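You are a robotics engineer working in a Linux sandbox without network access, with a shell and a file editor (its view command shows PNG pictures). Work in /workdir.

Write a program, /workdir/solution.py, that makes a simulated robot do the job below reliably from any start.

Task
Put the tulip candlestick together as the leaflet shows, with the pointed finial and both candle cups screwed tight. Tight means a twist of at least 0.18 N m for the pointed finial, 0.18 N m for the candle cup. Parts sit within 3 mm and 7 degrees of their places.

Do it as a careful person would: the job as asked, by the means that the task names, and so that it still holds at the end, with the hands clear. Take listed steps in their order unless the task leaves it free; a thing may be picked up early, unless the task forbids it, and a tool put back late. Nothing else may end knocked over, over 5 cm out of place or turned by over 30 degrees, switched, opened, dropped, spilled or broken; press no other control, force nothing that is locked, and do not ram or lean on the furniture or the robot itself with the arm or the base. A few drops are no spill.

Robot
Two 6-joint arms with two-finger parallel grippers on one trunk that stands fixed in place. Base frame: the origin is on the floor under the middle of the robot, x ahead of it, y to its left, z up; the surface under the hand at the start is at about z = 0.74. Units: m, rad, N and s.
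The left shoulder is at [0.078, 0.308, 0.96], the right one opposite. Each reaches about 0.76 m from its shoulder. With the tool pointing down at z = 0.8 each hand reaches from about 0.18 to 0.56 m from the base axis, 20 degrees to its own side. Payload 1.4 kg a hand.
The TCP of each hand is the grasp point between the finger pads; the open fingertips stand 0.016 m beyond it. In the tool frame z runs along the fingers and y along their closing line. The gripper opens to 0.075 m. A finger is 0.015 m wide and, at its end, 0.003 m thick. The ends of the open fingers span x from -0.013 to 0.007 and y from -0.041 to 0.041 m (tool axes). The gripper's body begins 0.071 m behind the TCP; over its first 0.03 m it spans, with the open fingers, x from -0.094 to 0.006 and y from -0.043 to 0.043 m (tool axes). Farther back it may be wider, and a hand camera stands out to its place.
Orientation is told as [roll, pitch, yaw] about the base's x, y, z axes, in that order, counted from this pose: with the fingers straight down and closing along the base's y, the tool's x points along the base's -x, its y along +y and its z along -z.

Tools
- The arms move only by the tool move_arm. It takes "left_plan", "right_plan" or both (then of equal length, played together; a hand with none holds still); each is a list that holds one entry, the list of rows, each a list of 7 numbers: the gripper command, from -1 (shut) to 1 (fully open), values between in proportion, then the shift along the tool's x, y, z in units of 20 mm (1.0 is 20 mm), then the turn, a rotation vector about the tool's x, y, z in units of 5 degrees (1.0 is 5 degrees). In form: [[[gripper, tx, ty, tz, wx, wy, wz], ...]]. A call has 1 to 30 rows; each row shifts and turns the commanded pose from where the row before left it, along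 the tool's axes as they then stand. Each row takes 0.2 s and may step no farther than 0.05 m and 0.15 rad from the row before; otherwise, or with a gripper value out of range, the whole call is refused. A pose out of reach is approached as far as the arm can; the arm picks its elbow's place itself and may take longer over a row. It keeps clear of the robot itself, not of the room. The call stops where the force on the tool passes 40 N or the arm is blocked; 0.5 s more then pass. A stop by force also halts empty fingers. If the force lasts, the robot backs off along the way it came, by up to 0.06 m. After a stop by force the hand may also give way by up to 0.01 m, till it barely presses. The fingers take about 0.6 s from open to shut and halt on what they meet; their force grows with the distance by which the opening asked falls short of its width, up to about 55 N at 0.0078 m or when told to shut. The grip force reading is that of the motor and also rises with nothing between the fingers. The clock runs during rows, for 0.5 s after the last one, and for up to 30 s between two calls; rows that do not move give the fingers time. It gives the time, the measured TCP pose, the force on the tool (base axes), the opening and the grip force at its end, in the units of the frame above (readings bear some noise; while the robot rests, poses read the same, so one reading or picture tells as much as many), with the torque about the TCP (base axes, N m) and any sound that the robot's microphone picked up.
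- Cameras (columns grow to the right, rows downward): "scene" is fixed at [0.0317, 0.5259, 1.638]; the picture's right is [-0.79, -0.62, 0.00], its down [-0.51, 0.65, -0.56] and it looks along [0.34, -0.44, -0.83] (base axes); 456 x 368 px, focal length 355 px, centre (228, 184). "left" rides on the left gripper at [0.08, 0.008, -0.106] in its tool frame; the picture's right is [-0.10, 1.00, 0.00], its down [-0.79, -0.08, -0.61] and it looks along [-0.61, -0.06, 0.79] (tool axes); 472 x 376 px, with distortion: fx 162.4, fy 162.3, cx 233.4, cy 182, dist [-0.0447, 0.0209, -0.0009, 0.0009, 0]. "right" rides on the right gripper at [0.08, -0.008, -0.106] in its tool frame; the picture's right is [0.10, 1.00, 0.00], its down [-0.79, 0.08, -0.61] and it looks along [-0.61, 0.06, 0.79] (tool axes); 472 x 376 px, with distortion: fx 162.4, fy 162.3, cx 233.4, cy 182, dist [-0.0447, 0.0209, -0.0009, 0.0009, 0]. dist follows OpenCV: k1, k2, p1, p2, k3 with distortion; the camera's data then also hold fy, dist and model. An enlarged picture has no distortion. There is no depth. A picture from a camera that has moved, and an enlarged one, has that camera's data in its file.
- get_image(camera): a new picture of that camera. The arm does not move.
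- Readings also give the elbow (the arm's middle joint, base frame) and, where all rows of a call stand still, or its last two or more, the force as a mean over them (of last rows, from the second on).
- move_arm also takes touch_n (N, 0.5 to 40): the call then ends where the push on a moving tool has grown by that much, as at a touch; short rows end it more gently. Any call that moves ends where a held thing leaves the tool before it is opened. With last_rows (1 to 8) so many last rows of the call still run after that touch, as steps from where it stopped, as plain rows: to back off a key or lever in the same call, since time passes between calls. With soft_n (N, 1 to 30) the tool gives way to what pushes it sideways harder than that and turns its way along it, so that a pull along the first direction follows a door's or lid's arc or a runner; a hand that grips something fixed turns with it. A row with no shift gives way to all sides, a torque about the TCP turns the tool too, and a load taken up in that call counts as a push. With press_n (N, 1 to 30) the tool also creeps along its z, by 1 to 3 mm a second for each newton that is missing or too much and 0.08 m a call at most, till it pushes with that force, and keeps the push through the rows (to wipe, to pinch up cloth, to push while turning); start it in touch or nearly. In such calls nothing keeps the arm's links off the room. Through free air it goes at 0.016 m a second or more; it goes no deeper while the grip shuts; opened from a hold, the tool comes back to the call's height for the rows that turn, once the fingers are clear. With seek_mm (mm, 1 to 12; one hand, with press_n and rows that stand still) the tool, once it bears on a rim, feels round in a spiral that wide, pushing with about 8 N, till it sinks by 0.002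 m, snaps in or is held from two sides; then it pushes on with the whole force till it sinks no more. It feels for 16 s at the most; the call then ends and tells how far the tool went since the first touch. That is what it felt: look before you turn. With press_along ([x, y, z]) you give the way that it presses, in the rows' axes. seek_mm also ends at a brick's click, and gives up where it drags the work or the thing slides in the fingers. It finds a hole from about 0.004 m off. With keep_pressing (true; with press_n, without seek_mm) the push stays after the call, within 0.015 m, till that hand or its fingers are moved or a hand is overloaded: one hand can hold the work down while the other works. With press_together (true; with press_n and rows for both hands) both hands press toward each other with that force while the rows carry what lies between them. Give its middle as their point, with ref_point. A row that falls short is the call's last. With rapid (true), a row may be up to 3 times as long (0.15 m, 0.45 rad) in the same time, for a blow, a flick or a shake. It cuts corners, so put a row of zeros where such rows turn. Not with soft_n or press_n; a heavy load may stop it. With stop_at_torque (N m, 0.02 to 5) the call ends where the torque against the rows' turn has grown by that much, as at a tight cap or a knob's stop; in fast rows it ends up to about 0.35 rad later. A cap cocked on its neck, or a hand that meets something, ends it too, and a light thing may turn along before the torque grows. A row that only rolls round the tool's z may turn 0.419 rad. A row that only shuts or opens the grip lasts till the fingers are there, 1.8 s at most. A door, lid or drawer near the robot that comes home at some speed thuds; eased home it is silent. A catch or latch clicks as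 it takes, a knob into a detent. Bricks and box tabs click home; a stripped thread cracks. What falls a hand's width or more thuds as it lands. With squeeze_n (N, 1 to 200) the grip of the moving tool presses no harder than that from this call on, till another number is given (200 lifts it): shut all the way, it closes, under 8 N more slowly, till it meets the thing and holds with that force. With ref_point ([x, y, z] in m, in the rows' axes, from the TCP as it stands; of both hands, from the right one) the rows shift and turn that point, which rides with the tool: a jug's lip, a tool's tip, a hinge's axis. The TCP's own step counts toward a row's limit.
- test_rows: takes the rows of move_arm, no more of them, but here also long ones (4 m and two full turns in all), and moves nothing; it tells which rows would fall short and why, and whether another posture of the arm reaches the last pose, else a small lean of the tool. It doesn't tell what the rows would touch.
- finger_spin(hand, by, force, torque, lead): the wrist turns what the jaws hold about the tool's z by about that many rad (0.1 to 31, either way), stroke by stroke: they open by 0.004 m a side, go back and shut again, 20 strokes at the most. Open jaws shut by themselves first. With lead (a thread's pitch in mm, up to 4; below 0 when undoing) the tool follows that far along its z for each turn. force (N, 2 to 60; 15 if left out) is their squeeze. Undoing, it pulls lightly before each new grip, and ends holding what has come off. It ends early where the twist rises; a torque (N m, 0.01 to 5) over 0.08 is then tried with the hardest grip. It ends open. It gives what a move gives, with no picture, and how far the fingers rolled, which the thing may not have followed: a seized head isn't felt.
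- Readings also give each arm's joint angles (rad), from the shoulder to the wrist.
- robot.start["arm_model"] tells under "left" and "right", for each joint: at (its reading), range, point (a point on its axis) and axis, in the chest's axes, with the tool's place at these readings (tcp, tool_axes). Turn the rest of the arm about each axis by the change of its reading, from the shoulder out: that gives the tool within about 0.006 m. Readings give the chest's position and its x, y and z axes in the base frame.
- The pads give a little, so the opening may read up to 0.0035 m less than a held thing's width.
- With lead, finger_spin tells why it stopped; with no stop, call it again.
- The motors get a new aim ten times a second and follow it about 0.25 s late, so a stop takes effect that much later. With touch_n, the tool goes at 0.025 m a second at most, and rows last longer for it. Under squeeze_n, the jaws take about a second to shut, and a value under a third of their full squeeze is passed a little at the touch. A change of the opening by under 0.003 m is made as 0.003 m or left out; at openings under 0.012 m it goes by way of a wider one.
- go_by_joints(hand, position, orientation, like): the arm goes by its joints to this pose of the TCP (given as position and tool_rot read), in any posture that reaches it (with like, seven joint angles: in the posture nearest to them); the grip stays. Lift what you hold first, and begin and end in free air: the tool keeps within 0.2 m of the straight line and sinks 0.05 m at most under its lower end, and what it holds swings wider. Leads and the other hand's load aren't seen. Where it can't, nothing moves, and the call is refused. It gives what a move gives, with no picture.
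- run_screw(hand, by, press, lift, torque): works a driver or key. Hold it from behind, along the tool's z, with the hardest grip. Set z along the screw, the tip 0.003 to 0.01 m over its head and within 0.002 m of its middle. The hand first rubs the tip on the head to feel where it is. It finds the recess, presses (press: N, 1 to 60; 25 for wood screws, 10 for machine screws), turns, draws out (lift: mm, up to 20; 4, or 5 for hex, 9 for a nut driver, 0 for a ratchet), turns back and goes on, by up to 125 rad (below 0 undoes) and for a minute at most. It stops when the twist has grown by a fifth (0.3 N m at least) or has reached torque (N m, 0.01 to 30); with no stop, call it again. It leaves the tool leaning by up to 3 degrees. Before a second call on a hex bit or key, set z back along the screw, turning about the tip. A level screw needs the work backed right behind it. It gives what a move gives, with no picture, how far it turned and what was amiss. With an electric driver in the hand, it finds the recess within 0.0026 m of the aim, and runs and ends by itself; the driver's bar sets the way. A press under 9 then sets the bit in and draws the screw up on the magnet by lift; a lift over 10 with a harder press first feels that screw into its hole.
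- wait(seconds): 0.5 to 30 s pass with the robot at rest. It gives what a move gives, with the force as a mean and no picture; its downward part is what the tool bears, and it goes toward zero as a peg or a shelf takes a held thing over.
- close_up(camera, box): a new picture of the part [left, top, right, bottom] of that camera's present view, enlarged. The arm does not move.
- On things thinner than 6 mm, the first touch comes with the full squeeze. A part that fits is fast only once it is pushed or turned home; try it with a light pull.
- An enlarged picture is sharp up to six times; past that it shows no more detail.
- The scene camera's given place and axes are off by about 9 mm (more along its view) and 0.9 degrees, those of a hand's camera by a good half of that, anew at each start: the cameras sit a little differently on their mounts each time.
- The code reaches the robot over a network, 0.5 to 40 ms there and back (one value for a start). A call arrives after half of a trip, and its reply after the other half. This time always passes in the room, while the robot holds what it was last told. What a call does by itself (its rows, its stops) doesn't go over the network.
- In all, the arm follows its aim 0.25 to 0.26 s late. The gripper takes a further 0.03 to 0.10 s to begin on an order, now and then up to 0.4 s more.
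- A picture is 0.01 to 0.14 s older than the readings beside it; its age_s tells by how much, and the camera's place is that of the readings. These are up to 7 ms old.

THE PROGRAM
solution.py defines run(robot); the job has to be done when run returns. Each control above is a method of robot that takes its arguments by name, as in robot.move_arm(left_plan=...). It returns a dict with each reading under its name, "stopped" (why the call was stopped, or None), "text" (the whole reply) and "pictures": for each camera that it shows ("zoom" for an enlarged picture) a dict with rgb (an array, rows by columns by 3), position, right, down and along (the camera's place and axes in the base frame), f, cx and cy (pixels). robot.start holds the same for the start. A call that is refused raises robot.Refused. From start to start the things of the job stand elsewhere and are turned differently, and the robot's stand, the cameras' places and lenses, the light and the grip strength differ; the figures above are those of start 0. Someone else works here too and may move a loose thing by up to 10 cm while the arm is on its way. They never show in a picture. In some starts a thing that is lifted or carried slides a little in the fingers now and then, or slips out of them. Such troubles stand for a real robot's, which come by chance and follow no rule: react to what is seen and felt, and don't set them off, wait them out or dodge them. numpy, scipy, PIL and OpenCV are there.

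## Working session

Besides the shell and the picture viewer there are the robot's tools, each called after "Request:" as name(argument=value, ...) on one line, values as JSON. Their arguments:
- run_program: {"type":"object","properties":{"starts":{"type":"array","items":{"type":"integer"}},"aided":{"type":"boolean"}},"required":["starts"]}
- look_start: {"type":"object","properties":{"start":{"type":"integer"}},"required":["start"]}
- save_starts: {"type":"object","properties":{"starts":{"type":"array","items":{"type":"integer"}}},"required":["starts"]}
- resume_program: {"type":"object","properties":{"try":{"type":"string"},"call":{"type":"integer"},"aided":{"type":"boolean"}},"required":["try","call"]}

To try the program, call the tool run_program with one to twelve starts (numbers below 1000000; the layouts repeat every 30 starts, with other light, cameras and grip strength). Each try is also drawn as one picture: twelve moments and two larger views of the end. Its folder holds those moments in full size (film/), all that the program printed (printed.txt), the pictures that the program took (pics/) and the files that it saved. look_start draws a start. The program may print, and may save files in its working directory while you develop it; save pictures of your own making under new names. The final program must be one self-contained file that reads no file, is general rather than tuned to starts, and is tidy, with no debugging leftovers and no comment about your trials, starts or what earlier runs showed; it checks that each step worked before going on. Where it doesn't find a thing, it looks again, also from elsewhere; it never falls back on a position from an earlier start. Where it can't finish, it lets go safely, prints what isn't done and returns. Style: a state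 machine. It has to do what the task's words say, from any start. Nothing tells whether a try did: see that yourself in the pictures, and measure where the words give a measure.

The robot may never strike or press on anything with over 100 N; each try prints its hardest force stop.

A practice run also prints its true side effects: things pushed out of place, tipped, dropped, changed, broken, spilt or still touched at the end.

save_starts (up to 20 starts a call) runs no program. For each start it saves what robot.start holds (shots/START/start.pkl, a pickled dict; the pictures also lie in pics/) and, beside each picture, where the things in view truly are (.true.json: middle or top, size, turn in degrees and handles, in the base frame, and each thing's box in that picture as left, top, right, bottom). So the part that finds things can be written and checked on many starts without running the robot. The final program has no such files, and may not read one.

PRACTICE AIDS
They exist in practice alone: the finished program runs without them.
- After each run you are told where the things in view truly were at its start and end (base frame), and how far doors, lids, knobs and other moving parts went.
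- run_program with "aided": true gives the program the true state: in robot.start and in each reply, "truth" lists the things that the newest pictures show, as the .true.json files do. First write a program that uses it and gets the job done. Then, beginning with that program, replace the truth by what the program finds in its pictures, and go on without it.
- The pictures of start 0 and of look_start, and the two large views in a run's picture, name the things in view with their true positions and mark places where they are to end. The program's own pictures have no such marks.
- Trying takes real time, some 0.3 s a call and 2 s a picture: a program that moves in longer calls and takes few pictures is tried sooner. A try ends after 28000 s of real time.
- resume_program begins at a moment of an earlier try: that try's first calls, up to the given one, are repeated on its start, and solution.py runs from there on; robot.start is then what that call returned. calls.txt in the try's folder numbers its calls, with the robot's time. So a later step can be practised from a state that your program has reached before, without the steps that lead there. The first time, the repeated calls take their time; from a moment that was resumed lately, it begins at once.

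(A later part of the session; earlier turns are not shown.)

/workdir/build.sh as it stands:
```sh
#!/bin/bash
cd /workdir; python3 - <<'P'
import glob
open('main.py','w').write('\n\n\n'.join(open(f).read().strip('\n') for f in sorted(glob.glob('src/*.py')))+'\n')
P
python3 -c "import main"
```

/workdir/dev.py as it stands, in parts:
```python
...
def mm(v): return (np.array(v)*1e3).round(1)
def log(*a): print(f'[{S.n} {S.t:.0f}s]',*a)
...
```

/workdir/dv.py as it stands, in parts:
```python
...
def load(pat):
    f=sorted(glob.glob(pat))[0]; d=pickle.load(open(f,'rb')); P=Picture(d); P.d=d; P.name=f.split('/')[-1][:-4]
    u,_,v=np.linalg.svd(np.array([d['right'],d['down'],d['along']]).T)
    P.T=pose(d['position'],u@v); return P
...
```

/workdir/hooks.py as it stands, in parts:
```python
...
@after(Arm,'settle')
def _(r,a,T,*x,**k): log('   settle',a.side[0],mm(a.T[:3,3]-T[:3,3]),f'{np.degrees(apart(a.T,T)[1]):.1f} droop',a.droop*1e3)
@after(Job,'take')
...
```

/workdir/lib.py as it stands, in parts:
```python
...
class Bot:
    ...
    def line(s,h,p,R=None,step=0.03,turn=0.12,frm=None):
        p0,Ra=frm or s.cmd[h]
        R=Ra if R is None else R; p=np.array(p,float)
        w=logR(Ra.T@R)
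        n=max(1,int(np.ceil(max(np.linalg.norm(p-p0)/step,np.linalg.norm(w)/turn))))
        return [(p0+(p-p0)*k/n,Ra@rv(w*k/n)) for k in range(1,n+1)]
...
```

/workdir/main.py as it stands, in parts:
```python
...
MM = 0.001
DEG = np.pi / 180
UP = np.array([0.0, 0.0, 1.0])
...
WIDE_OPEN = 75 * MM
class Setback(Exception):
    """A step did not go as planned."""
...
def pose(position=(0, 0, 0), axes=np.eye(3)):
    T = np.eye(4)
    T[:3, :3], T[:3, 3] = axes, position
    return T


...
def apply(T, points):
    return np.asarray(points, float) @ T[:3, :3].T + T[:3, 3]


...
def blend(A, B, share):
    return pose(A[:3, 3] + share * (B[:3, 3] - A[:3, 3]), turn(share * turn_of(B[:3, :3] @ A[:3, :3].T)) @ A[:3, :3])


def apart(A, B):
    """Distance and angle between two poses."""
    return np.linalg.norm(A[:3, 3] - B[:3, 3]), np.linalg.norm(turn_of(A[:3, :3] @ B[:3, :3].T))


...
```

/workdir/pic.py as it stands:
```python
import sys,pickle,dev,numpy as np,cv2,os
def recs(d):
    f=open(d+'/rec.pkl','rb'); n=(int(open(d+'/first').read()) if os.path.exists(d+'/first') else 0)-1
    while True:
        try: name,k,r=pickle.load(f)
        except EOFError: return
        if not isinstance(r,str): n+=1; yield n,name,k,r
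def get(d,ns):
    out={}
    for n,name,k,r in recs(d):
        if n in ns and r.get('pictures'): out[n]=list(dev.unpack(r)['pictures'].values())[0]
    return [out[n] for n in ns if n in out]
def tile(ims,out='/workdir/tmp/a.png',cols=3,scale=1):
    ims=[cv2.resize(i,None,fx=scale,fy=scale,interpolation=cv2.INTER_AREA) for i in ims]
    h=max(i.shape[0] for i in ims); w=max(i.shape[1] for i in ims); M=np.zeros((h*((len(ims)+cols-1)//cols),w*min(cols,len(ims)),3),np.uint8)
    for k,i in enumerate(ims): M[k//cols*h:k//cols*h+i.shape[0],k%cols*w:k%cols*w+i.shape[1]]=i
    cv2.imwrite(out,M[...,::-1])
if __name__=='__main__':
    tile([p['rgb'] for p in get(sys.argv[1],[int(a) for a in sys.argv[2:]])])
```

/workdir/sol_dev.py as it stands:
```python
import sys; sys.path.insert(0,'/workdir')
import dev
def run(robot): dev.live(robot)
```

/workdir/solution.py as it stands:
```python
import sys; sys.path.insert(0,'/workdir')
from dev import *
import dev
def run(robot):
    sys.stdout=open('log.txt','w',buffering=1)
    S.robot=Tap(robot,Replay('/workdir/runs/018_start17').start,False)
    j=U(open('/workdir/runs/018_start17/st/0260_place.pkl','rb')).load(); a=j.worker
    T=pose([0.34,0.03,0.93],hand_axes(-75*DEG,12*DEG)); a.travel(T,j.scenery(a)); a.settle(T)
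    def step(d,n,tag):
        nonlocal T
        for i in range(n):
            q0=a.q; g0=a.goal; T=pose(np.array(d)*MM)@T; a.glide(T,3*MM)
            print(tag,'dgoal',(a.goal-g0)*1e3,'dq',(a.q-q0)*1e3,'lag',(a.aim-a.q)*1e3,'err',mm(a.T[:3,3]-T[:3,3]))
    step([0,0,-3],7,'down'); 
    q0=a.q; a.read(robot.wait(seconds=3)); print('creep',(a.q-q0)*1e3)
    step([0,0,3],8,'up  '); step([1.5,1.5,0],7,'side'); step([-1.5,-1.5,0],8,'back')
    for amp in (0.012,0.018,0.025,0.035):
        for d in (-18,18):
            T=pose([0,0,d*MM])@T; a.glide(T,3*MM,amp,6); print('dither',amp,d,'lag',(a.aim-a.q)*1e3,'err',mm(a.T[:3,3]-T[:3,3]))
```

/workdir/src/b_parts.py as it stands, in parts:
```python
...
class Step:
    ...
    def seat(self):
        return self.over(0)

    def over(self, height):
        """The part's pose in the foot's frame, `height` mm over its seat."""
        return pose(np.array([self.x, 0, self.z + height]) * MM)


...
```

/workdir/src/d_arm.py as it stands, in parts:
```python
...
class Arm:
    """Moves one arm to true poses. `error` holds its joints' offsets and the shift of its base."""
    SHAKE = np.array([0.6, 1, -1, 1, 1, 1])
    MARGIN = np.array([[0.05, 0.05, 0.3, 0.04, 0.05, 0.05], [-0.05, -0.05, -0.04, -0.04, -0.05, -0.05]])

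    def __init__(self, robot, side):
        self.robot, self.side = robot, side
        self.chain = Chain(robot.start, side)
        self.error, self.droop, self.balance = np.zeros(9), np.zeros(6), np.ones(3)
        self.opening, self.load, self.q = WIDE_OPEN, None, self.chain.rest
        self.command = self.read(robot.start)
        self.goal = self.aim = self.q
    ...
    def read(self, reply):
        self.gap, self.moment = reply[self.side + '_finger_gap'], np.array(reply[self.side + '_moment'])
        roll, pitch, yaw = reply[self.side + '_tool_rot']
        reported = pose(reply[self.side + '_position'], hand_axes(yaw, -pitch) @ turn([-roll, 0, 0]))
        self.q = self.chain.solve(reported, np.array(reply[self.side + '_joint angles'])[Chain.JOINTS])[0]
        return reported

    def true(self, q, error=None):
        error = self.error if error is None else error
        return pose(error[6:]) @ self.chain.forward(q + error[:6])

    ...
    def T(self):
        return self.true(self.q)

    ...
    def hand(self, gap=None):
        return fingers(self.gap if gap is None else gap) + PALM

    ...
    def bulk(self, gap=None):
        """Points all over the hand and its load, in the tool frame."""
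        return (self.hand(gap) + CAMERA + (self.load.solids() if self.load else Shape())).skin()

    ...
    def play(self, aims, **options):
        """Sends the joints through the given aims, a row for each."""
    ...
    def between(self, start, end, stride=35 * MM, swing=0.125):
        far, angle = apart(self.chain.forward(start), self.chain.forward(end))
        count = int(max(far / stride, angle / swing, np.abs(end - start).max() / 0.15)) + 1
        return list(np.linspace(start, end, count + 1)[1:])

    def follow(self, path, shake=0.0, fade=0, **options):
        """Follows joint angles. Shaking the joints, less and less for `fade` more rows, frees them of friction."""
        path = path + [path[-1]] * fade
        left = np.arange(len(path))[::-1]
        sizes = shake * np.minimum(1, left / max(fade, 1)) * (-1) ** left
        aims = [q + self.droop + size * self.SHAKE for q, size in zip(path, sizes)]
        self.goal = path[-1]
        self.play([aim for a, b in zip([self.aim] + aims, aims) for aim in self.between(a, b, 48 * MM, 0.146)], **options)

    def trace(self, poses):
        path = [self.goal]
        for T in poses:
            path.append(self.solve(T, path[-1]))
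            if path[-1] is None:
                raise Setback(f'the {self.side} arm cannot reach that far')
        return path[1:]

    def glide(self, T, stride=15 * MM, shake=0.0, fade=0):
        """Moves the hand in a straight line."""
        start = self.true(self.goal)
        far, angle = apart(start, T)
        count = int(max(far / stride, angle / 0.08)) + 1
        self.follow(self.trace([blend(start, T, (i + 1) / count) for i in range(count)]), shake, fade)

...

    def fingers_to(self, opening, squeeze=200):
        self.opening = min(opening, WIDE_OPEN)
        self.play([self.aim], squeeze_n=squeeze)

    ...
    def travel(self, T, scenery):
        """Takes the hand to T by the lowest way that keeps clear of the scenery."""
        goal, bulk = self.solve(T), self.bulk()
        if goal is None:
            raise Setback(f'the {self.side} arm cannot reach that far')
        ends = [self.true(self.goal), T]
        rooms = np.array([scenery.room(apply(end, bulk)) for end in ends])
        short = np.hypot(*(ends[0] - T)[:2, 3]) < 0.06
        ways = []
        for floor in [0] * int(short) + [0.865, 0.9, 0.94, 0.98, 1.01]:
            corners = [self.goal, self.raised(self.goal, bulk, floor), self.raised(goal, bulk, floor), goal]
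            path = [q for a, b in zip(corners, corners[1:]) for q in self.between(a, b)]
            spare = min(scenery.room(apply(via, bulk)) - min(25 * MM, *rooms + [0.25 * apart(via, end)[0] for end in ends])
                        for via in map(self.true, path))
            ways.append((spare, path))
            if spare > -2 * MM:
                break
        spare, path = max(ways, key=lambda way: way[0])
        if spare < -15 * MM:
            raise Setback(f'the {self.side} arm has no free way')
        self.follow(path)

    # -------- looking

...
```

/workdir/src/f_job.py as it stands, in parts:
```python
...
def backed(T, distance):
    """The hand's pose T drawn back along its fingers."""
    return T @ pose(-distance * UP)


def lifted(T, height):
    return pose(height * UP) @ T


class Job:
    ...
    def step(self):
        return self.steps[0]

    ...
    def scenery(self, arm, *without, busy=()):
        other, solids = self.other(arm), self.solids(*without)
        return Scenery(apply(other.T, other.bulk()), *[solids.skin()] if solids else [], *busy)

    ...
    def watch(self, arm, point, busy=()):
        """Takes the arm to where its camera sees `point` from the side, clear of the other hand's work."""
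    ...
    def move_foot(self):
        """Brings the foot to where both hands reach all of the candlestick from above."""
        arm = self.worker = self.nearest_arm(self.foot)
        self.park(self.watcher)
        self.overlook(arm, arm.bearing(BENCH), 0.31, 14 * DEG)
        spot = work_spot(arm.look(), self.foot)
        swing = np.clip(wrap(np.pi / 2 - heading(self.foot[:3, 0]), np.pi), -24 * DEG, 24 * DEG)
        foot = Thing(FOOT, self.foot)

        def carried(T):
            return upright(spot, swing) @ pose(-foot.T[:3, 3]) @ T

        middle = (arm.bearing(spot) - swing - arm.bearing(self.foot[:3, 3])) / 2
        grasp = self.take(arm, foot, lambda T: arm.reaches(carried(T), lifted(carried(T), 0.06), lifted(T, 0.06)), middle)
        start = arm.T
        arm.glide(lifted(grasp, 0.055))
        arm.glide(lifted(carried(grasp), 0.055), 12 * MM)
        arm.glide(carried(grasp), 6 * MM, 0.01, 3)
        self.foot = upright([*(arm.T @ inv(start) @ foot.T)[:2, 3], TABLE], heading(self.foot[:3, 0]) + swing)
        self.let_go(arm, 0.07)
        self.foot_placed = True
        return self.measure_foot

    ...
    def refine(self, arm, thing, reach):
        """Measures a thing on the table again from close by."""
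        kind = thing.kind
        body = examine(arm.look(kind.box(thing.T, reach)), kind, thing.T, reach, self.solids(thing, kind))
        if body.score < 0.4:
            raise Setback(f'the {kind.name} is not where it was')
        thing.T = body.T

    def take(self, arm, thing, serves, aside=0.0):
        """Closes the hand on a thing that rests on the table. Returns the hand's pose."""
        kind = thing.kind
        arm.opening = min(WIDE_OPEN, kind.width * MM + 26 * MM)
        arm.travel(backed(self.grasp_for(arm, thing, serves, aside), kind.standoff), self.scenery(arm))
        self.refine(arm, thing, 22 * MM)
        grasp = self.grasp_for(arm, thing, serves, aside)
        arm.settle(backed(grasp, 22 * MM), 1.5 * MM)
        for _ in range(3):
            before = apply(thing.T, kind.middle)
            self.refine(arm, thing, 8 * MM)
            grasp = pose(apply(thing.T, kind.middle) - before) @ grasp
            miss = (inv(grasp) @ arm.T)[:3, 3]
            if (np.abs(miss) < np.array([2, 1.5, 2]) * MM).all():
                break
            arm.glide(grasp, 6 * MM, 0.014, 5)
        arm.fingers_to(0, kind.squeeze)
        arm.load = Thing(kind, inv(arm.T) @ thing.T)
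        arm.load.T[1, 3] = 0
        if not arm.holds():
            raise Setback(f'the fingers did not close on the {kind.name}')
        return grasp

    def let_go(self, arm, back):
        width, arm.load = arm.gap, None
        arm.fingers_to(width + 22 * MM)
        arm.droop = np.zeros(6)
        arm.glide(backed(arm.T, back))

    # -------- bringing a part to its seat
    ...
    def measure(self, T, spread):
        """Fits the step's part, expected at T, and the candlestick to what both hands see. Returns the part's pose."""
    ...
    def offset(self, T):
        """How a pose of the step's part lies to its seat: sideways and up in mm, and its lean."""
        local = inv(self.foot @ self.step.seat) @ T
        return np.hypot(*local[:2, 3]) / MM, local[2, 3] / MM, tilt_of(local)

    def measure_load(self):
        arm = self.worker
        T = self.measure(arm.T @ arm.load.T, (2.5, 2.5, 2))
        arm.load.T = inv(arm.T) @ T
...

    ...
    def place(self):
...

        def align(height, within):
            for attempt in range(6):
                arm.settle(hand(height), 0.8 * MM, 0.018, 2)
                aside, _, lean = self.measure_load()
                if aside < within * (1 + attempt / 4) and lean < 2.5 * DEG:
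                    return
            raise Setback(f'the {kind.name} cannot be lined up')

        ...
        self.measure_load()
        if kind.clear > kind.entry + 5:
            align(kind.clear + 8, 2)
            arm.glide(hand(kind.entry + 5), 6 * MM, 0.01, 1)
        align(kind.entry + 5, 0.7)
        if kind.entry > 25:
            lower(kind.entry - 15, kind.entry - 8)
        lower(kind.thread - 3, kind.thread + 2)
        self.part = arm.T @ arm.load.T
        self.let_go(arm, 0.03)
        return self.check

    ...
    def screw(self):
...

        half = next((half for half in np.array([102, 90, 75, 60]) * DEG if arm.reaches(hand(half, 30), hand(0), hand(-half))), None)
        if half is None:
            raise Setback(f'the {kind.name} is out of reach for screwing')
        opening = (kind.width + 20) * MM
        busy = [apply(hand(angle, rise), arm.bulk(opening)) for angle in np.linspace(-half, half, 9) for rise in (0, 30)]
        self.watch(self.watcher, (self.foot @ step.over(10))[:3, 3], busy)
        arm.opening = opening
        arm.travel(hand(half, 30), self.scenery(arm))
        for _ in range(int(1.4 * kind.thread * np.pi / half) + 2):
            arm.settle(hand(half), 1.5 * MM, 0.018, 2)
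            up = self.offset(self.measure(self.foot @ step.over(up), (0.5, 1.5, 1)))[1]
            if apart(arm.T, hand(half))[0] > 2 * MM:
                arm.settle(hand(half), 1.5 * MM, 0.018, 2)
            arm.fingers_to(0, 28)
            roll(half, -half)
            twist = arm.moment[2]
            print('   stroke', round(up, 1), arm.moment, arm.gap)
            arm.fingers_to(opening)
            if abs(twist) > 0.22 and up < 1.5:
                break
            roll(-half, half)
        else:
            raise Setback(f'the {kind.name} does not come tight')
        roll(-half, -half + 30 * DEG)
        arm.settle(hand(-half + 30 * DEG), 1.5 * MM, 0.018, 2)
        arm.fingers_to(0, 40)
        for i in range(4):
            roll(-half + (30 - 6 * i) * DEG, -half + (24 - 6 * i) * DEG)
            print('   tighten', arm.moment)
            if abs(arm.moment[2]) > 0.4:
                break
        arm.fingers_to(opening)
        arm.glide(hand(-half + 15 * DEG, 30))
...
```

View /workdir/tmp/a.png

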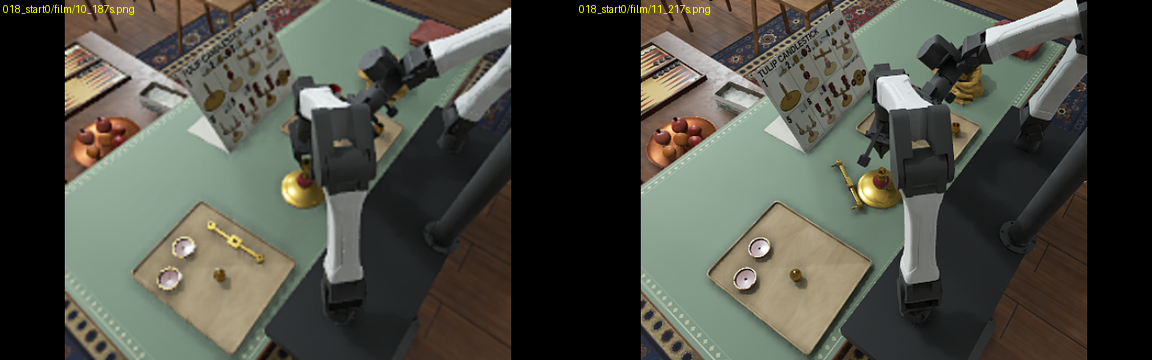

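```bash
cd /workdir; cp sol_dev.py solution.py; cat runs/019_start17/log.txt; python3 - <<'E'
from pic import *
for n,name,k,r in recs('runs/018_start0'):
    if n>=256 and name=='move_arm':
        print(n,r['t'],r['left_position'],r['left_tool_rot'],r['left_finger_gap'],r['left_grasp_force'],r['left_wrist_force'],len(list(k.values())[0][0]),r['stopped'])
print(np.array(k['left_plan'][0]).round(2)[10:])
E
```

```text
down dgoal [ -0.    1.4   9.8 -11.3  -0.   -0. ] dq [-0.6 -0.3  1.9 -7.8  1.3  0.1] lag [  1.8 -12.9 -11.1  -3.9   0.3  -1.6] err [ 1.3 -0.2  2.4]
down dgoal [  0.    1.6   9.7 -11.3   0.    0. ] dq [-0.1  1.8  6.4 -6.5  0.8 -0.3] lag [  2.  -13.1  -7.8  -8.7  -0.5  -1.3] err [1.3 0.2 3.1]
down dgoal [  0.    1.7   9.6 -11.3   0.    0. ] dq [  3.   -2.4   7.3 -10.2  -0.6  -0.4] lag [-1.  -9.  -5.5 -9.8  0.1 -0.9] err [ 0.8 -1.1  5.2]
down dgoal [  0.    1.8   9.4 -11.2   0.    0. ] dq [ 1.   2.   4.1 -8.4  0.2  1.3] lag [ -2.   -9.2  -0.2 -12.6  -0.2  -2.1] err [ 1.1 -2.   6.4]
down dgoal [  0.    2.    9.2 -11.2   0.    0. ] dq [ -1.8  -0.2  11.9 -12.4  -0.8  -1.7] lag [ -0.2  -7.   -2.9 -11.4   0.7  -0.5] err [ 1.3 -1.4  6.6]
down dgoal [  0.    2.1   9.1 -11.2   0.    0. ] dq [  1.6  -0.1  12.3 -15.1   1.3   1.9] lag [-1.9 -4.8 -6.1 -7.4 -0.6 -2.3] err [ 1.1 -1.8  6.5]
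down dgoal [  0.    2.2   8.9 -11.1   0.    0. ] dq [  0.9  -0.5  10.4 -10.    0.2   0.9] lag [-2.8 -2.1 -7.6 -8.6 -0.8 -3.2] err [ 0.5 -1.7  7.2]
creep [-0.4  2.1 -2.   2.6 -1.  -0.6]
up   dgoal [ 0.  -2.3 -8.8 11.   0.   0. ] dq [ 0.2 -0.3  0.   0.4 -0.2 -0.8] lag [ -2.6  -6.2 -14.4  -0.5   0.4  -1.8] err [ 0.3 -1.6  4. ]
up   dgoal [-0.  -2.  -9.2 11.2 -0.  -0. ] dq [-0.5 -2.9  1.9  4.   0.5  0.2] lag [ -2.1  -5.4 -25.5   6.6  -0.2  -2. ] err [-0.5 -0.4  1.5]
up   dgoal [ 0.  -2.  -9.2 11.2  0.   0. ] dq [ 0.   0.8 -7.2  8.3  0.9 -0.2] lag [ -2.2  -8.1 -27.5   9.6  -1.1  -1.8] err [-0.4 -0.3 -0. ]
up   dgoal [ 0.  -1.8 -9.4 11.2  0.   0. ] dq [ 0.6 -0.7 -4.4  8.6 -0.4  0.2] lag [ -2.7  -9.3 -32.5  12.2  -0.7  -2. ] err [-1.2  0.1 -1.7]
up   dgoal [ 0.  -1.7 -9.6 11.3  0.   0. ] dq [ -1.3   1.5 -11.5  12.6  -0.8   0.4] lag [ -1.5 -12.5 -30.5  10.8   0.1  -2.4] err [-0.9  0.2 -2.4]
up   dgoal [ 0.  -1.6 -9.7 11.3  0.   0. ] dq [ -1.1  -0.8 -14.3  13.5  -1.1  -0.9] lag [ -0.3 -13.3 -25.9   8.7   1.2  -1.5] err [-0.1 -0.1 -1.5]
up   dgoal [ 0.  -1.4 -9.9 11.4  0.   0. ] dq [ 0.6 -0.8 -9.2 11.8  1.   0.4] lag [ -0.9 -13.9 -26.6   8.2   0.2  -1.9] err [-0.4  0.  -1.9]
up   dgoal [  0.   -1.3 -10.1  11.4   0.    0. ] dq [ -1.3   0.7 -14.1  13.6  -0.3  -1.2] lag [  0.4 -15.8 -22.5   6.    0.4  -0.6] err [ 0.3 -0.  -1.6]
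side dgoal [-5.4  0.2 -0.3  0.7 -1.  -5.3] dq [-2.5 -0.2 -1.3  1.6 -0.1 -0.5] lag [ -2.5 -15.5 -21.5   5.1  -0.4  -5.4] err [-0.5 -0.8 -1.2]
side dgoal [-5.4  0.2 -0.3  0.7 -1.  -5.3] dq [-4.6 -0.1  1.  -1.2  0.8 -4.4] lag [ -3.3 -15.2 -22.7   7.   -2.2  -6.3] err [-0.4 -0.9 -1.4]
side dgoal [-5.4  0.2 -0.4  0.7 -1.  -5.3] dq [-6.8  0.2 -0.4  0.9 -1.4 -6.7] lag [ -1.9 -15.2 -22.8   6.8  -1.8  -5. ] err [-0.1 -0.5 -1.4]
side dgoal [-5.4  0.3 -0.5  0.7 -1.  -5.3] dq [-3.   0.1  0.2 -0.9  1.2 -2.9] lag [ -4.3 -15.  -23.4   8.5  -3.9  -7.5] err [-0.4 -1.1 -1.5]
side dgoal [-5.4  0.3 -0.5  0.8 -1.  -5.3] dq [-8.4 -0.1 -0.4  1.7 -2.4 -7.4] lag [ -1.3 -14.6 -23.6   7.5  -2.4  -5.4] err [ 0.1 -0.2 -1.4]
side dgoal [-5.4  0.4 -0.6  0.8 -1.  -5.3] dq [-3.7  0.1 -0.2  0.2 -0.3 -5.6] lag [ -2.9 -14.4 -24.    8.   -3.1  -5.2] err [-0.2 -0.7 -1.4]
side dgoal [-5.4  0.4 -0.7  0.8 -1.  -5.3] dq [-6.6  1.1 -3.6  4.7  0.2 -3.7] lag [ -1.7 -15.  -21.    4.1  -4.2  -6.8] err [ 0.  -0.1 -0.9]
back dgoal [ 5.4 -0.4  0.6 -0.8  1.   5.3] dq [ 0.4  0.5 -0.8  0.2  0.1  0.4] lag [  3.3 -15.9 -19.6   3.1  -3.3  -1.8] err [ 1.5  1.2 -0.9]
back dgoal [ 5.4 -0.4  0.6 -0.8  1.   5.3] dq [ 2.5 -1.4  1.3 -1.  -2.1 -1.4] lag [  6.2 -14.9 -20.3   3.3  -0.2   4.9] err [ 2.2  1.8 -0.7]
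back dgoal [ 5.4 -0.3  0.5 -0.8  1.   5.3] dq [ 4.  -1.7  2.1 -1.6  2.2  2. ] lag [  7.6 -13.6 -21.9   4.1  -1.4   8.2] err [ 2.7  2.5 -0.6]
back dgoal [ 5.4 -0.3  0.5 -0.7  1.   5.3] dq [ 7.4  1.  -1.  -0.   0.   4.2] lag [  5.7 -14.9 -20.4   3.4  -0.5   9.3] err [ 2.3  1.7 -0.7]
back dgoal [ 5.4 -0.2  0.4 -0.7  1.   5.3] dq [ 4.3 -1.5  1.  -0.2  1.3  6.2] lag [  6.8 -13.6 -21.    2.9  -0.8   8.4] err [ 2.4  2.3 -0.4]
back dgoal [ 5.4 -0.2  0.3 -0.7  1.   5.3] dq [ 8.4  0.4  0.5 -0.8 -0.4  6.2] lag [  3.8 -14.3 -21.2   3.    0.6   7.6] err [ 1.4  1.3 -0.7]
back dgoal [ 5.4 -0.2  0.2 -0.7  1.   5.3] dq [ 5.2  0.3 -1.7  1.7 -0.7  5. ] lag [  4.1 -14.8 -19.3   0.7   2.3   7.9] err [ 1.2  1.2 -0.4]
back dgoal [ 5.4 -0.1  0.2 -0.6  1.   5.3] dq [ 5.2  0.2  0.1 -0.9  1.1  5.1] lag [  4.3 -15.1 -19.2   1.    2.2   8.2] err [ 1.4  1.2 -0.5]
dither 0.012 -18 lag [ 0.8 -6.9 -8.4 -5.7 -2.4 -3.3] err [ 1.7 -0.6  5.3]
dither 0.012 18 lag [  0.5 -16.  -20.   -3.1   2.7   0.3] err [-0.9  0.9 -1.1]
dither 0.018 -18 lag [  0.7 -10.5  -8.7  -2.3   0.9   1.5] err [ 1.9 -1.4  3.9]
dither 0.018 18 lag [  2.4 -15.4 -20.6  -1.3   3.5  -0. ] err [-0.3  1.1 -1. ]
dither 0.025 -18 lag [ -0.1 -10.7  -5.7  -4.    3.4   0.6] err [ 1.6 -2.2  4.5]
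dither 0.025 18 lag [  2.7 -13.3 -23.2  -0.6   3.1   2.2] err [-0.5  1.6 -0.9]
dither 0.035 -18 lag [ -0.4 -10.  -12.9  -8.8  -1.    1.5] err [-0.1  0.5  2.9]
dither 0.035 18 lag [  0.1 -16.  -13.9  -4.    3.4   1.2] err [-0.1 -0.3  0.5]
256 210.3 [0.3884, 0.2972, 0.7645] [-0.007, -0.216, 0.122] 0.0281 32.8 [-0.9, 0.5, -0.4] 1 None
257 211.6 [0.3788, 0.2964, 0.7917] [-0.004, -0.183, 0.12] 0.0281 32.6 [-0.9, 0.6, -3.6] 4 None
258 213.2 [0.3791, 0.2966, 0.792] [-0.004, -0.183, 0.12] 0.0281 32.8 [0.0, 0.2, -3.8] 5 None
259 217.1 [0.348, 0.0327, 0.916] [-0.003, -0.225, -1.253] 0.0 0.1 [1.2, -1.4, 0.6] 17 stopped in row 17 (left hand): the held thing left the tool; the commanded pose is now the measured one
[[-1.  -0.4 -1.1  0.1  0.3  0.   1.3]
 [-1.  -0.5 -1.1  0.1  0.3  0.   1.3]
 [-1.  -0.6 -1.   0.1  0.3 -0.   1.3]
 [-1.  -0.6 -1.   0.2  0.3 -0.   1.3]
 [-1.  -0.7 -1.   0.2  0.3 -0.   1.3]
 [-1.  -0.7 -1.   0.2  0.3 -0.   1.3]
 [-1.   0.2  0.   0.8  0.   0.  -0. ]]
```

```bash
cd /workdir; python3 - <<'E'
p='src/d_arm.py'; s=open(p).read()
a=s.index('    def follow('); b=s.index('    def trace(')
s=s[:a]+'''    def follow(self, path, shake=(0, 0, 0, 0, 0, 0), fade=0):
        """Follows joint angles. Shaking the joints, less and less for `fade` more rows, frees them of friction."""
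        path = np.array(path) + np.linspace(self.aim - self.goal, self.droop, len(path) + 1)[1:]
        left = np.arange(len(path) + fade)[::-1]
        aims = np.vstack([path, *path[-1:].repeat(fade, 0)]) + np.outer(np.minimum(1, left / max(fade, 1)) * (-1) ** left, shake)
        self.goal = path[-1] - self.droop
        self.play([aim for a, b in zip([self.aim, *aims], aims) for aim in self.between(a, b, 48 * MM, 0.146)])

'''+s[b:]
a=s.index('    def glide('); b=s.index('    def fingers_to(')
s=s[:a]+'''    def glide(self, T, stride=15 * MM, **shaking):
        """Moves the hand in a straight line."""
        start = self.true(self.goal)
        far, angle = apart(start, T)
        count = int(max(far / stride, angle / 0.08)) + 1
        self.follow(self.trace([blend(start, T, (i + 1) / count) for i in range(count)]), **shaking)

    def nudge(self, T):
        """A short move from where the hand really is, allowing for the joints to lag as they do now."""
        self.goal, self.droop = self.q, self.aim - self.q
        self.glide(T, 10 * MM, shake=self.TREMBLE, fade=2)

    def settle(self, T, within):
        for _ in range(4):
            if apart(self.T, T)[0] > within:
                self.nudge(T)

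    def creep(self, T, way=-UP):
        """Closes in on T along `way` in ever shorter steps, keeping to the line. Tells whether it got there."""
        lefts = []
        while len(lefts) < 5 or lefts[-5] - lefts[-1] > 1.5 * MM:
            lefts.append((T - self.T)[:3, 3] @ way)
            if lefts[-1] < 1 * MM:
                return True
            self.nudge(pose(-way * max(0, lefts[-1] - np.clip(0.4 * lefts[-1], 3 * MM, 15 * MM))) @ T)
        return False

'''+s[b:]
s=s.replace("    SHAKE = np.array([0.6, 1, -1, 1, 1, 1])\n","    SHAKE = np.array([0.012, 0.02, -0.02, 0.02, 0.02, 0.02])\n    TREMBLE = np.array([0.007, 0, 0, 0, 0.007, 0.012])\n")
s=s.replace("""        self.follow(path)

    # -------- looking""","""        self.droop = self.droop * short
        self.follow(path)

    # -------- looking""")
open(p,'w').write(s)
p='src/f_job.py'; s=open(p).read()
s=s.replace("""        start = arm.T
        arm.glide(lifted(grasp, 0.055))
        arm.glide(lifted(carried(grasp), 0.055), 12 * MM)
        arm.glide(carried(grasp), 6 * MM, 0.01, 3)
""","""        start, unloaded = arm.T, arm.droop
        arm.glide(lifted(grasp, 0.05))
        arm.settle(lifted(grasp, 0.025), 5 * MM)
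        arm.glide(lifted(carried(grasp), 0.025), 12 * MM)
        arm.settle(lifted(carried(grasp), 0.02), 5 * MM)
        arm.droop = unloaded
        arm.glide(carried(grasp), 3 * MM)
""")
a=s.index("        arm.settle(backed(grasp, 22 * MM)"); b=s.index("        arm.fingers_to(0, kind.squeeze)")
s=s[:a]+'''        arm.glide(backed(grasp, 25 * MM))
        for back in (9 * MM, 0):
            arm.creep(backed(grasp, back), grasp[:3, 2])
            before = apply(thing.T, kind.middle)
            self.refine(arm, thing, 8 * MM)
            grasp = pose(apply(thing.T, kind.middle) - before) @ grasp
        arm.settle(grasp, 2 * MM)
'''+s[b:]
s=s.replace("""        arm.droop = np.zeros(6)
        arm.glide(backed(arm.T, back))
""","""        arm.goal, arm.droop = arm.q, np.zeros(6)
        arm.glide(backed(arm.T, back))
""")
a=s.index("        def align(height, within):"); b=s.index("        self.part = arm.T @ arm.load.T")
s=s[:a]+'''        def line_up(height, within):
            """Comes down to `height`; tells whether the part is then over its seat."""
            arm.creep(hand(height))
            aside, _, lean = self.measure_load()
            return aside < within and lean < 3 * DEG

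        def enter():
            if kind.clear > kind.entry + 5 and not line_up(kind.clear + 4, 3) or not line_up(kind.entry + 5, 2):
                return False
            arm.creep(hand(kind.entry + 1))
            for shake in (0, 1):
                if shake:
                    arm.follow([arm.goal], arm.SHAKE, 8)
                elif arm.creep(hand(kind.entry - 4)):
                    break
            arm.glide(hand(kind.thread - 3), 5 * MM, shake=arm.SHAKE / 2, fade=2)
            return self.measure_load()[1] < kind.thread + 2

        busy = [apply(hand(height), arm.bulk(WIDE_OPEN)) for height in (0, kind.clear / 2, kind.clear + 20)]
        self.watch(self.watcher, (self.foot @ step.over(kind.entry))[:3, 3], busy)
        arm.travel(hand(kind.clear + 24), self.scenery(arm))
        self.measure_load()
        for _ in range(4):
            if enter():
                break
            arm.glide(lifted(arm.true(arm.goal), 15 * MM))
            arm.glide(hand(kind.clear + 24))
        else:
            raise Setback(f'the {kind.name} does not go down')
'''+s[b:]
s=s.replace("""            arm.settle(hand(half), 1.5 * MM, 0.018, 2)
            up = self.offset(self.measure(self.foot @ step.over(up), (0.5, 1.5, 1)))[1]
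            if apart(arm.T, hand(half))[0] > 2 * MM:
                arm.settle(hand(half), 1.5 * MM, 0.018, 2)
""","""            up = self.offset(self.measure(self.foot @ step.over(up), (0.5, 1.5, 1)))[1]
            arm.settle(hand(half), 1.8 * MM)
""").replace("""        arm.travel(hand(half, 30), self.scenery(arm))
""","""        arm.travel(hand(half, 30), self.scenery(arm))
        arm.creep(hand(half))
""").replace("arm.settle(hand(-half + 30 * DEG), 1.5 * MM, 0.018, 2)","arm.settle(hand(-half + 30 * DEG), 1.5 * MM)")
open(p,'w').write(s)
p='hooks.py'; s=open(p).read()
s=s.replace("""log('   settle',a.side[0],mm(a.T[:3,3]-T[:3,3]),f'{np.degrees(apart(a.T,T)[1]):.1f} droop',a.droop*1e3)""","""log('   settle',a.side[0],mm(a.T[:3,3]-T[:3,3]),f'{np.degrees(apart(a.T,T)[1]):.1f}')
oldn=Arm.nudge; NUD=[]
def nudge(a,T): oldn(a,T); NUD.append(' '.join(f'{x:.1f}' for x in mm(a.T[:3,3]-T[:3,3])))
Arm.nudge=nudge
oldc=Arm.creep
def creep(a,*x):
    NUD.clear(); r=oldc(a,*x); log('   creep',r,' | '.join(NUD)); return r
Arm.creep=creep""")
open(p,'w').write(s)
E
./build.sh; python3 - <<'E'
import sys; sys.path.insert(0,'/workdir')
from pic import *
np.set_printoptions(precision=4)
for n,name,k,r in recs('/workdir/runs/018_start0'):
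    if 240<=n<=247 or 199<=n<=200: print(n,name,r.get('right_position'),r.get('right_tool_rot'),r.get('right_joint angles'),[p['along'] for p in r.get('pictures',{}).values()] if k.get('camera')=='right' else '')
E
```

```text
199 get_image None None None [array([0.3898, 0.9205, 0.0257])]
200 close_up None None None [array([0.3898, 0.9205, 0.0257])]
240 close_up None None None [array([0.3867, 0.9217, 0.028 ])]
241 move_arm [0.2806, -0.0647, 0.9562] [-0.017, -0.942, 1.128] [0.679, -0.389, 0.0, 2.475, 0.159, 1.23, -0.274] 
242 move_arm [0.2806, -0.0647, 0.9562] [-0.017, -0.942, 1.128] [0.679, -0.389, 0.0, 2.475, 0.159, 1.23, -0.274] 
243 get_image None None None 
244 close_up None None None 
245 get_image None None None [array([0.3867, 0.9217, 0.0282])]
246 close_up None None None [array([0.3867, 0.9217, 0.0282])]
247 move_arm [0.2806, -0.0647, 0.9563] [-0.017, -0.942, 1.128] [0.679, -0.389, 0.0, 2.475, 0.159, 1.23, -0.274] 
```

Request:
run_program(starts=[17,8], aided=true)

```text
start 17: the program ran to its end; ended at 575 s after 600 calls; force stops 0; side effects: laleh cup1 is still touched; picture: runs/020_start17/film.png
truly, at the start (base frame, m): candlestick foot middle [0.487, 0.001, 0.8], turned -74.0 degrees; red glass ball middle [0.358, 0.424, 0.767], turned -103.0 degrees; brass collar middle [0.34, 0.347, 0.758], turned -103.0 degrees; candlestick arm middle [0.43, 0.226, 0.764], turned -13.0 degrees; drip dish middle [0.543, 0.381, 0.754], turned -103.0 degrees; short candle middle [0.393, -0.252, 0.778], turned -92.0 degrees; tulip shade middle [0.498, -0.256, 0.792], turned -92.0 degrees; drip dish middle [0.553, 0.293, 0.754], turned -103.0 degrees; short candle middle [0.389, -0.364, 0.778], turned -92.0 degrees; tulip shade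 middle [0.494, -0.368, 0.792], turned -92.0 degrees; pointed finial middle [0.423, 0.328, 0.768], turned -103.0 degrees; candle cup middle [0.303, -0.249, 0.766], turned -92.0 degrees; candle cup middle [0.299, -0.361, 0.766], turned -92.0 degrees; right candlestick tray middle [0.411, -0.309, 0.747], turned -92.0 degrees; left candlestick tray middle [0.45, 0.312, 0.747], turned -103.0 degrees
truly, at the end (base frame, m): candlestick foot middle [0.349, -0.002, 0.8], turned -81.0 degrees; red glass ball middle [0.35, -0.002, 0.789], turned -175.0 degrees; brass collar middle [0.35, -0.002, 0.822], turned -159.0 degrees; candlestick arm middle [0.35, -0.002, 0.852], turned -83.0 degrees; drip dish middle [0.361, -0.087, 0.856], turned -165.0 degrees; short candle middle [0.393, -0.252, 0.778], turned -92.0 degrees; tulip shade middle [0.498, -0.256, 0.792], turned -92.0 degrees; drip dish middle [0.338, 0.082, 0.856], turned -142.0 degrees; short candle middle [0.389, -0.364, 0.778], turned -92.0 degrees; tulip shade middle [0.494, -0.368, 0.792], turned -92.0 degrees; pointed finial middle [0.349, -0.002, 0.87], turned -172.0 degrees; candle cup middle [0.303, -0.249, 0.766], turned -92.0 degrees; candle cup middle [0.299, -0.36, 0.766], turned -95.0 degrees; right candlestick tray middle [0.411, -0.309, 0.747], turned -92.0 degrees; yellow t-shirt middle [0.451, -0.609, 0.773], its own corners (two of the hem, then the upper outer ends) [[0.387, -0.604, 0.741], [0.425, -0.614, 0.741], [0.476, -0.702, 0.741], [0.401, -0.53, 0.741]], the middle of its top edge [0.548, -0.625, 0.741], 22% lying open; left candlestick tray middle [0.45, 0.312, 0.747], turned -103.0 degrees
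Setback in fetch: the right arm was stopped: stopped in row 1 (right hand): the held thing left the tool; the commanded pose is now the measured one
[600 575s] END real 1014

start 8: the program ran to its end; ended at 80 s after 109 calls; force stops 0; side effects: laleh foot is still touched; picture: runs/020_start8/film.png
truly, at the start (base frame, m): candlestick foot middle [0.569, 0.031, 0.8], turned -62.0 degrees; red glass ball middle [0.361, 0.449, 0.767], turned -93.0 degrees; brass collar middle [0.357, 0.37, 0.758], turned -93.0 degrees; candlestick arm middle [0.466, 0.266, 0.764], turned -3.0 degrees; drip dish middle [0.551, 0.438, 0.754], turned -93.0 degrees; short candle middle [0.477, -0.213, 0.778], turned -102.0 degrees; tulip shade middle [0.58, -0.234, 0.792], turned -102.0 degrees; drip dish middle [0.576, 0.353, 0.754], turned -93.0 degrees; short candle middle [0.455, -0.322, 0.778], turned -102.0 degrees; tulip shade middle [0.558, -0.343, 0.792], turned -102.0 degrees; pointed finial middle [0.442, 0.365, 0.768], turned -93.0 degrees; candle cup middle [0.389, -0.195, 0.766], turned -102.0 degrees; candle cup middle [0.367, -0.304, 0.766], turned -102.0 degrees; left candlestick tray middle [0.471, 0.354, 0.747], turned -93.0 degrees; yellow t-shirt middle [0.501, -0.559, 0.773], its own corners (two of the hem, then the upper outer ends) [[0.437, -0.554, 0.741], [0.475, -0.564, 0.741], [0.526, -0.652, 0.741], [0.451, -0.48, 0.741]], the middle of its top edge [0.598, -0.575, 0.741], 22% lying open; right candlestick tray middle [0.486, -0.272, 0.747], turned -102.0 degrees
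truly, at the end (base frame, m): candlestick foot middle [0.556, 0.041, 0.8], turned -55.0 degrees; red glass ball middle [0.361, 0.449, 0.767], turned -93.0 degrees; brass collar middle [0.357, 0.37, 0.758], turned -93.0 degrees; candlestick arm middle [0.466, 0.266, 0.764], turned -3.0 degrees; drip dish middle [0.551, 0.438, 0.754], turned -93.0 degrees; short candle middle [0.477, -0.213, 0.778], turned -102.0 degrees; tulip shade middle [0.58, -0.234, 0.792], turned -102.0 degrees; drip dish middle [0.576, 0.353, 0.754], turned -93.0 degrees; short candle middle [0.455, -0.322, 0.778], turned -102.0 degrees; tulip shade middle [0.558, -0.343, 0.792], turned -102.0 degrees; pointed finial middle [0.442, 0.365, 0.768], turned -93.0 degrees; candle cup middle [0.389, -0.195, 0.766], turned -102.0 degrees; candle cup middle [0.367, -0.304, 0.766], turned -102.0 degrees; candlestick leaflet middle [0.857, -0.091, 0.873], turned -81.0 degrees; right candlestick tray middle [0.486, -0.272, 0.747], turned -102.0 degrees; left candlestick tray middle [0.471, 0.354, 0.747], turned -93.0 degrees
Setback in move_foot: the left arm was stopped: stopped in row 5 (left hand): the arm was blocked; the commanded pose is now the measured one
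[109 80s] END real 146
```

```bash
cd /workdir; grep -v -e sight -e exam -e next_step -e step_done runs/020_start17/log.txt | cut -c1-175 | sed -n '/== place arm/,$p' | sed 's/foot\[.*//' | awk '/== screw/{s=1} /== fetch/{s=0} !(s&&/meas|settle/)'; tail -n 8 runs/020_start8/log.txt | cut -c1-180
```

```text
[279 223s] == place arm real 411
[280 224s] watch right [-138.8 -248.5  119. ] q [ 28. -28. 141.  23.  66. -19.]
[285 227s]   meas [-1.3  7.3 45. ] lean1.2 yaw0.8 sup 0.47/0.52 dp [ 0.  -0.1 -0.2] w [-0.4  0.4  1.4] true[-1.  7. 45.] tilt1 
[289 232s]    creep True 0.1 -0.5 4.1 | -1.1 0.1 -0.0 | -1.5 1.1 -2.8 | 2.6 -1.7 0.2
[293 232s]   meas [ 1.3 -3.1 31.2] lean0.2 yaw0.3 sup 0.48/0.53 dp [-0.1  0.3 -0.3] w [0.7 1.9 1. ] true[ 1. -3. 31.] tilt1 
[302 242s]    creep True 1.1 -1.7 3.0 | -0.9 0.7 0.4 | 0.1 -0.2 3.0 | 1.5 -1.3 2.1 | 1.5 -0.7 1.0 | 0.6 -0.0 1.4 | -0.9 0.8 -0.9
[306 242s]   meas [-0.3  1.7 29.7] lean0.9 yaw0.4 sup 0.48/0.52 dp [ 0.   0.7 -0.4] w [0.5 1.7 1.2] true[-1.  1. 30.] tilt2 
[311 248s]    creep True 0.3 -0.4 4.5 | -0.1 -0.4 -0.2 | 0.1 -1.0 0.9 | 0.4 -0.1 -0.6 | -0.4 0.3 -1.3
[315 248s]   meas [-0.6  0.4 15.8] lean0.9 yaw-0.1 sup 0.46/0.52 dp [ 0.4  0.1 -0.4] w [0.7 1.6 1.2] true[-1.  0. 16.] tilt1 
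[317 251s]    creep True -0.1 -0.2 1.4 | -0.3 0.0 0.3
[319 254s]    creep True -0.0 0.1 2.1 | 0.0 0.5 -2.8
[324 255s]   meas [-0.   0.6 -0.1] lean0.2 yaw-0.1 sup 0.46/0.51 dp [ 0.4 -0.1 -0.1] w [1.  1.7 0.8] true[ 0.  0. -0.] tilt0 
[326 258s] == check arm real 499
[330 258s]   meas [ 0.   0.5 -0.1] lean0.6 yaw-0.1 sup 0.48/0.51 dp [ 0.2  0.8 -0.1] w [1.2 1.9 0.8] true[ 0.  0. -0.] tilt0 
[330 258s] == fetch finial real 501
[338 268s]    creep True -1.0 -0.8 -0.3 | -5.1 0.2 -2.9 | 1.7 0.5 0.0 | -0.1 -0.1 -0.6
[343 272s]    creep True -0.4 0.3 1.6 | -0.6 0.4 -0.4 | 1.5 0.1 1.0
[345 272s]    settle l [1.4 0.3 0.6] 0.6
[346 274s] took finial gap 29.0 miss [-1.9 -0.4 -0.2] pitch 12 load [ 1.9 -0.1  6.2]
[347 275s] == place finial real 524
[348 276s] watch right [-131.  -229.6  102.7] q [ 31. -22. 138.  21.  68. -17.]
[353 280s]   meas [-1.3  1.9 37.2] lean0.5 sup 0.73/0.50 dp [ 0.2 -0.1  0. ] w [ 1.7 -0.6  0.7] true[-1.  2. 37.] tilt1 
[358 286s]    creep True -1.7 1.8 0.8 | 0.9 -1.0 2.0 | 2.0 -1.3 -0.2 | 0.7 -0.7 0.6 | -1.2 0.3 0.9
[362 286s]   meas [-0.   0.8 18.7] lean0.3 sup 0.70/0.48 dp [ 0.3  0.3 -0.2] w [ 0.5 -0.8  0.6] true[ 0.  1. 19.] tilt0 
[363 288s]    creep True -0.6 1.1 -1.2
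[366 291s]    creep True 0.4 -0.5 0.3 | 0.3 -0.3 0.9 | -0.2 0.3 -1.4
[371 292s]   meas [-0.3  0.4  5.9] lean0.1 sup 0.68/0.49 dp [-0.3 -0.5 -0.1] w [ 0.6 -1.1  0.7] true[0. 0. 6.] tilt0 
[373 295s] == check finial real 555
[377 295s]   meas [-0.3  0.5  5.9] lean0.3 sup 0.72/0.49 dp [0.1 1.  0.3] w [ 0.9 -0.7  1.1] true[0. 0. 6.] tilt0 
[377 295s] == screw finial real 557
[378 297s] watch right [-152.5 -271.6  129.7] q [ 24. -34. 138.  34.  63. -23.]
[385 308s]    creep True -0.0 1.7 0.2 | 1.7 -1.7 0.5 | 0.4 0.4 0.7 | 0.0 0.5 -0.2 | 0.6 -0.2 2.9 | -0.5 0.0 -0.8
   stroke 5.9 [-0.2 -0.   0.1] 0.029
   stroke 5.5 [-0.2 -0.1  0.1] 0.0287
   stroke 4.8 [-0.   0.1  0. ] 0.029
   stroke 4.2 [-0.1  0.1  0.1] 0.0287
   stroke 3.6 [0.1 0.2 0.1] 0.029
   stroke 3.1 [0.1 0.1 0.1] 0.029
   stroke 2.4 [0.2 0.2 0.1] 0.029
   stroke 1.8 [0.1 0.2 0.1] 0.029
   stroke 1.4 [0.1 0.2 0. ] 0.0287
   stroke 0.9 [0.2 0.2 0. ] 0.029
   stroke 0.2 [0.  0.  0.4] 0.029
   tighten [0.  0.1 0.5]
[487 480s] TEXT left hand out of reach, approached as far as the arm can: row 1 (row 1: the arm can't take that pose from this posture; short by 0.0 m and 0.07 rad)
[492 481s] == fetch drip dish real 844
[501 494s]    creep True -3.4 2.5 -4.7 | -2.2 0.1 -1.9 | 0.2 -1.2 1.0 | -0.1 -0.4 0.8 | 1.6 -0.4 1.0
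[506 498s]    creep True 0.5 1.5 1.9 | 0.6 -0.2 -0.3 | -0.3 0.3 0.0
[508 498s]    settle l [ 0.1 -0.5  0.1] 0.1
[509 500s] took drip dish gap 57.0 miss [ 0.3 -0.   0. ] pitch 12 load [-0.3 -0.1  9. ]
[510 501s] == place drip dish real 866
[511 502s] watch right [-163.6 -200.1  105.9] q [ 18. -34. 141.  30.  65. -20.]
[516 507s]   meas [ 2.8  1.7 49.8] lean1.3 sup 0.53/0.45 dp [ 0.2 -0.3 -0.1] w [-0.1  0.7  2.1] true[ 2.6  2.4 49. ] tilt1 
[519 511s]    creep True 0.6 1.4 0.6 | 0.7 -1.0 2.1 | -1.0 1.0 -5.4
[523 511s]   meas [ 0.1  1.7 27.3] lean0.6 sup 0.50/0.46 dp [ 0.1  0.1 -0.1] w [-0.9  0.7  2.5] true[-0.4  1.4 27. ] tilt1 
[524 512s]    creep True -0.1 0.4 -5.5
[524 512s]    creep True 
[529 514s]   meas [ 0.4 -1.5  0.3] lean0.1 sup 0.46/0.44 dp [ 0.1 -0.3 -0.4] w [-1.5  0.4  1.8] true[ 0.6 -0.6 -0. ] tilt0 
[531 517s] == check drip dish real 901
[535 517s]   meas [ 0.1 -0.9  0.4] lean1.0 sup 0.51/0.44 dp [2.4 0.7 1.7] w [0.9 2.4 3.1] true[ 0.6 -0.6 -0. ] tilt0 
[535 517s] == fetch drip dish real 904
[543 528s]    creep True -1.8 1.0 -3.1 | -1.3 0.2 -0.8 | -2.3 -0.7 -0.7 | 0.5 0.2 -0.7
[548 532s]    creep True 0.2 -0.2 0.2 | -0.4 0.3 1.4 | 1.4 0.4 -1.0
[550 532s]    settle l [ 1.4  0.2 -1.3] 0.1
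[551 534s] took drip dish gap 55.6 miss [-2.2 -0.2  1.8] pitch 12 load [ 2.1 -0.1  7.2]
[552 535s] == place drip dish real 932
[553 537s] watch right [-156.5 -213.7  101.4] q [ 54. -12. 130.  15.  90.   3.]
[558 540s]   meas [-0.6  1.3 44.3] lean0.9 sup 0.51/0.48 dp [-0.1 -0.1 -0.1] w [ 0.8  0.9 -1.6] true[-1.6  1.6 44. ] tilt1 
[565 549s]    creep True 0.4 -0.1 0.3 | -1.2 -0.6 0.1 | -0.9 -0.3 2.9 | 1.4 -0.2 2.8 | 0.9 0.1 1.2 | 0.2 0.6 0.4 | -0.3 0.2 -1.0
[569 549s]   meas [-0.2  0.5 26.5] lean0.7 sup 0.51/0.47 dp [ 0.1  0.1 -0.4] w [-0.   0.7 -2.2] true[-1.6  0.6 26. ] tilt1 
[570 550s]    creep True 0.4 -0.5 0.1
[572 553s]    creep True -0.8 -0.5 0.9 | -0.6 0.7 -1.5
[577 555s]   meas [-0.9 -0.2  0.8] lean0.3 sup 0.52/0.43 dp [-0.4  0.4  0.2] w [-0.3  1.7 -1.7] true[-1.6 -0.4 -0. ] tilt0 
[579 557s] == check drip dish real 983
[583 557s]   meas [-0.8 -0.4  0.5] lean0.5 sup 0.54/0.45 dp [-1.1 -1.3  1. ] w [-0.5  0.5 -1.3] true[-1.6 -0.4 -0. ] tilt0 
[583 557s] == fetch candle cup real 986
[591 568s]    creep True -0.2 0.4 -0.8 | 0.2 0.3 0.1 | 0.2 0.2 0.6 | -0.6 -0.5 -0.2
[596 571s]    creep True 0.7 -1.0 -0.2 | -0.8 1.0 -0.6 | -2.1 0.0 -0.6
[599 572s]    settle r [-0.7 -0.2 -0.5] 0.2
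[600 575s] TEXT stopped in row 1 (right hand): the held thing left the tool; the commanded pose is now the measured one
Setback in fetch: the right arm was stopped: stopped in row 1 (right hand): the held thing left the tool; the commanded pose is now the measured one
[600 575s] END real 1014
[99 68s]   exam foot [579.4  30.1 739.9] sup 0.65 score 0.70 n 771 err[10.5 -0.7  0.3] yaw-0.2
[101 71s]    creep True 0.3 -0.4 1.1 | -0.7 -0.3 -4.3
[103 71s]   exam foot [579.3  29.4 740. ] sup 0.64 score 0.69 n 712 err[10.2 -1.5  0.4] yaw-0.2
[104 72s]    settle l [-0.3  1.1 -0.4] 0.1
[105 74s] took foot gap 15.7 miss [ 0.9  0.6 -0.1] pitch 30 load [-0.9  0.2  4.1]
[109 80s] TEXT stops so far: 1 | stopped in row 5 (left hand): the arm was blocked; the commanded pose is now the measured one
Setback in move_foot: the left arm was stopped: stopped in row 5 (left hand): the arm was blocked; the commanded pose is now the measured one
[109 80s] END real 146
```

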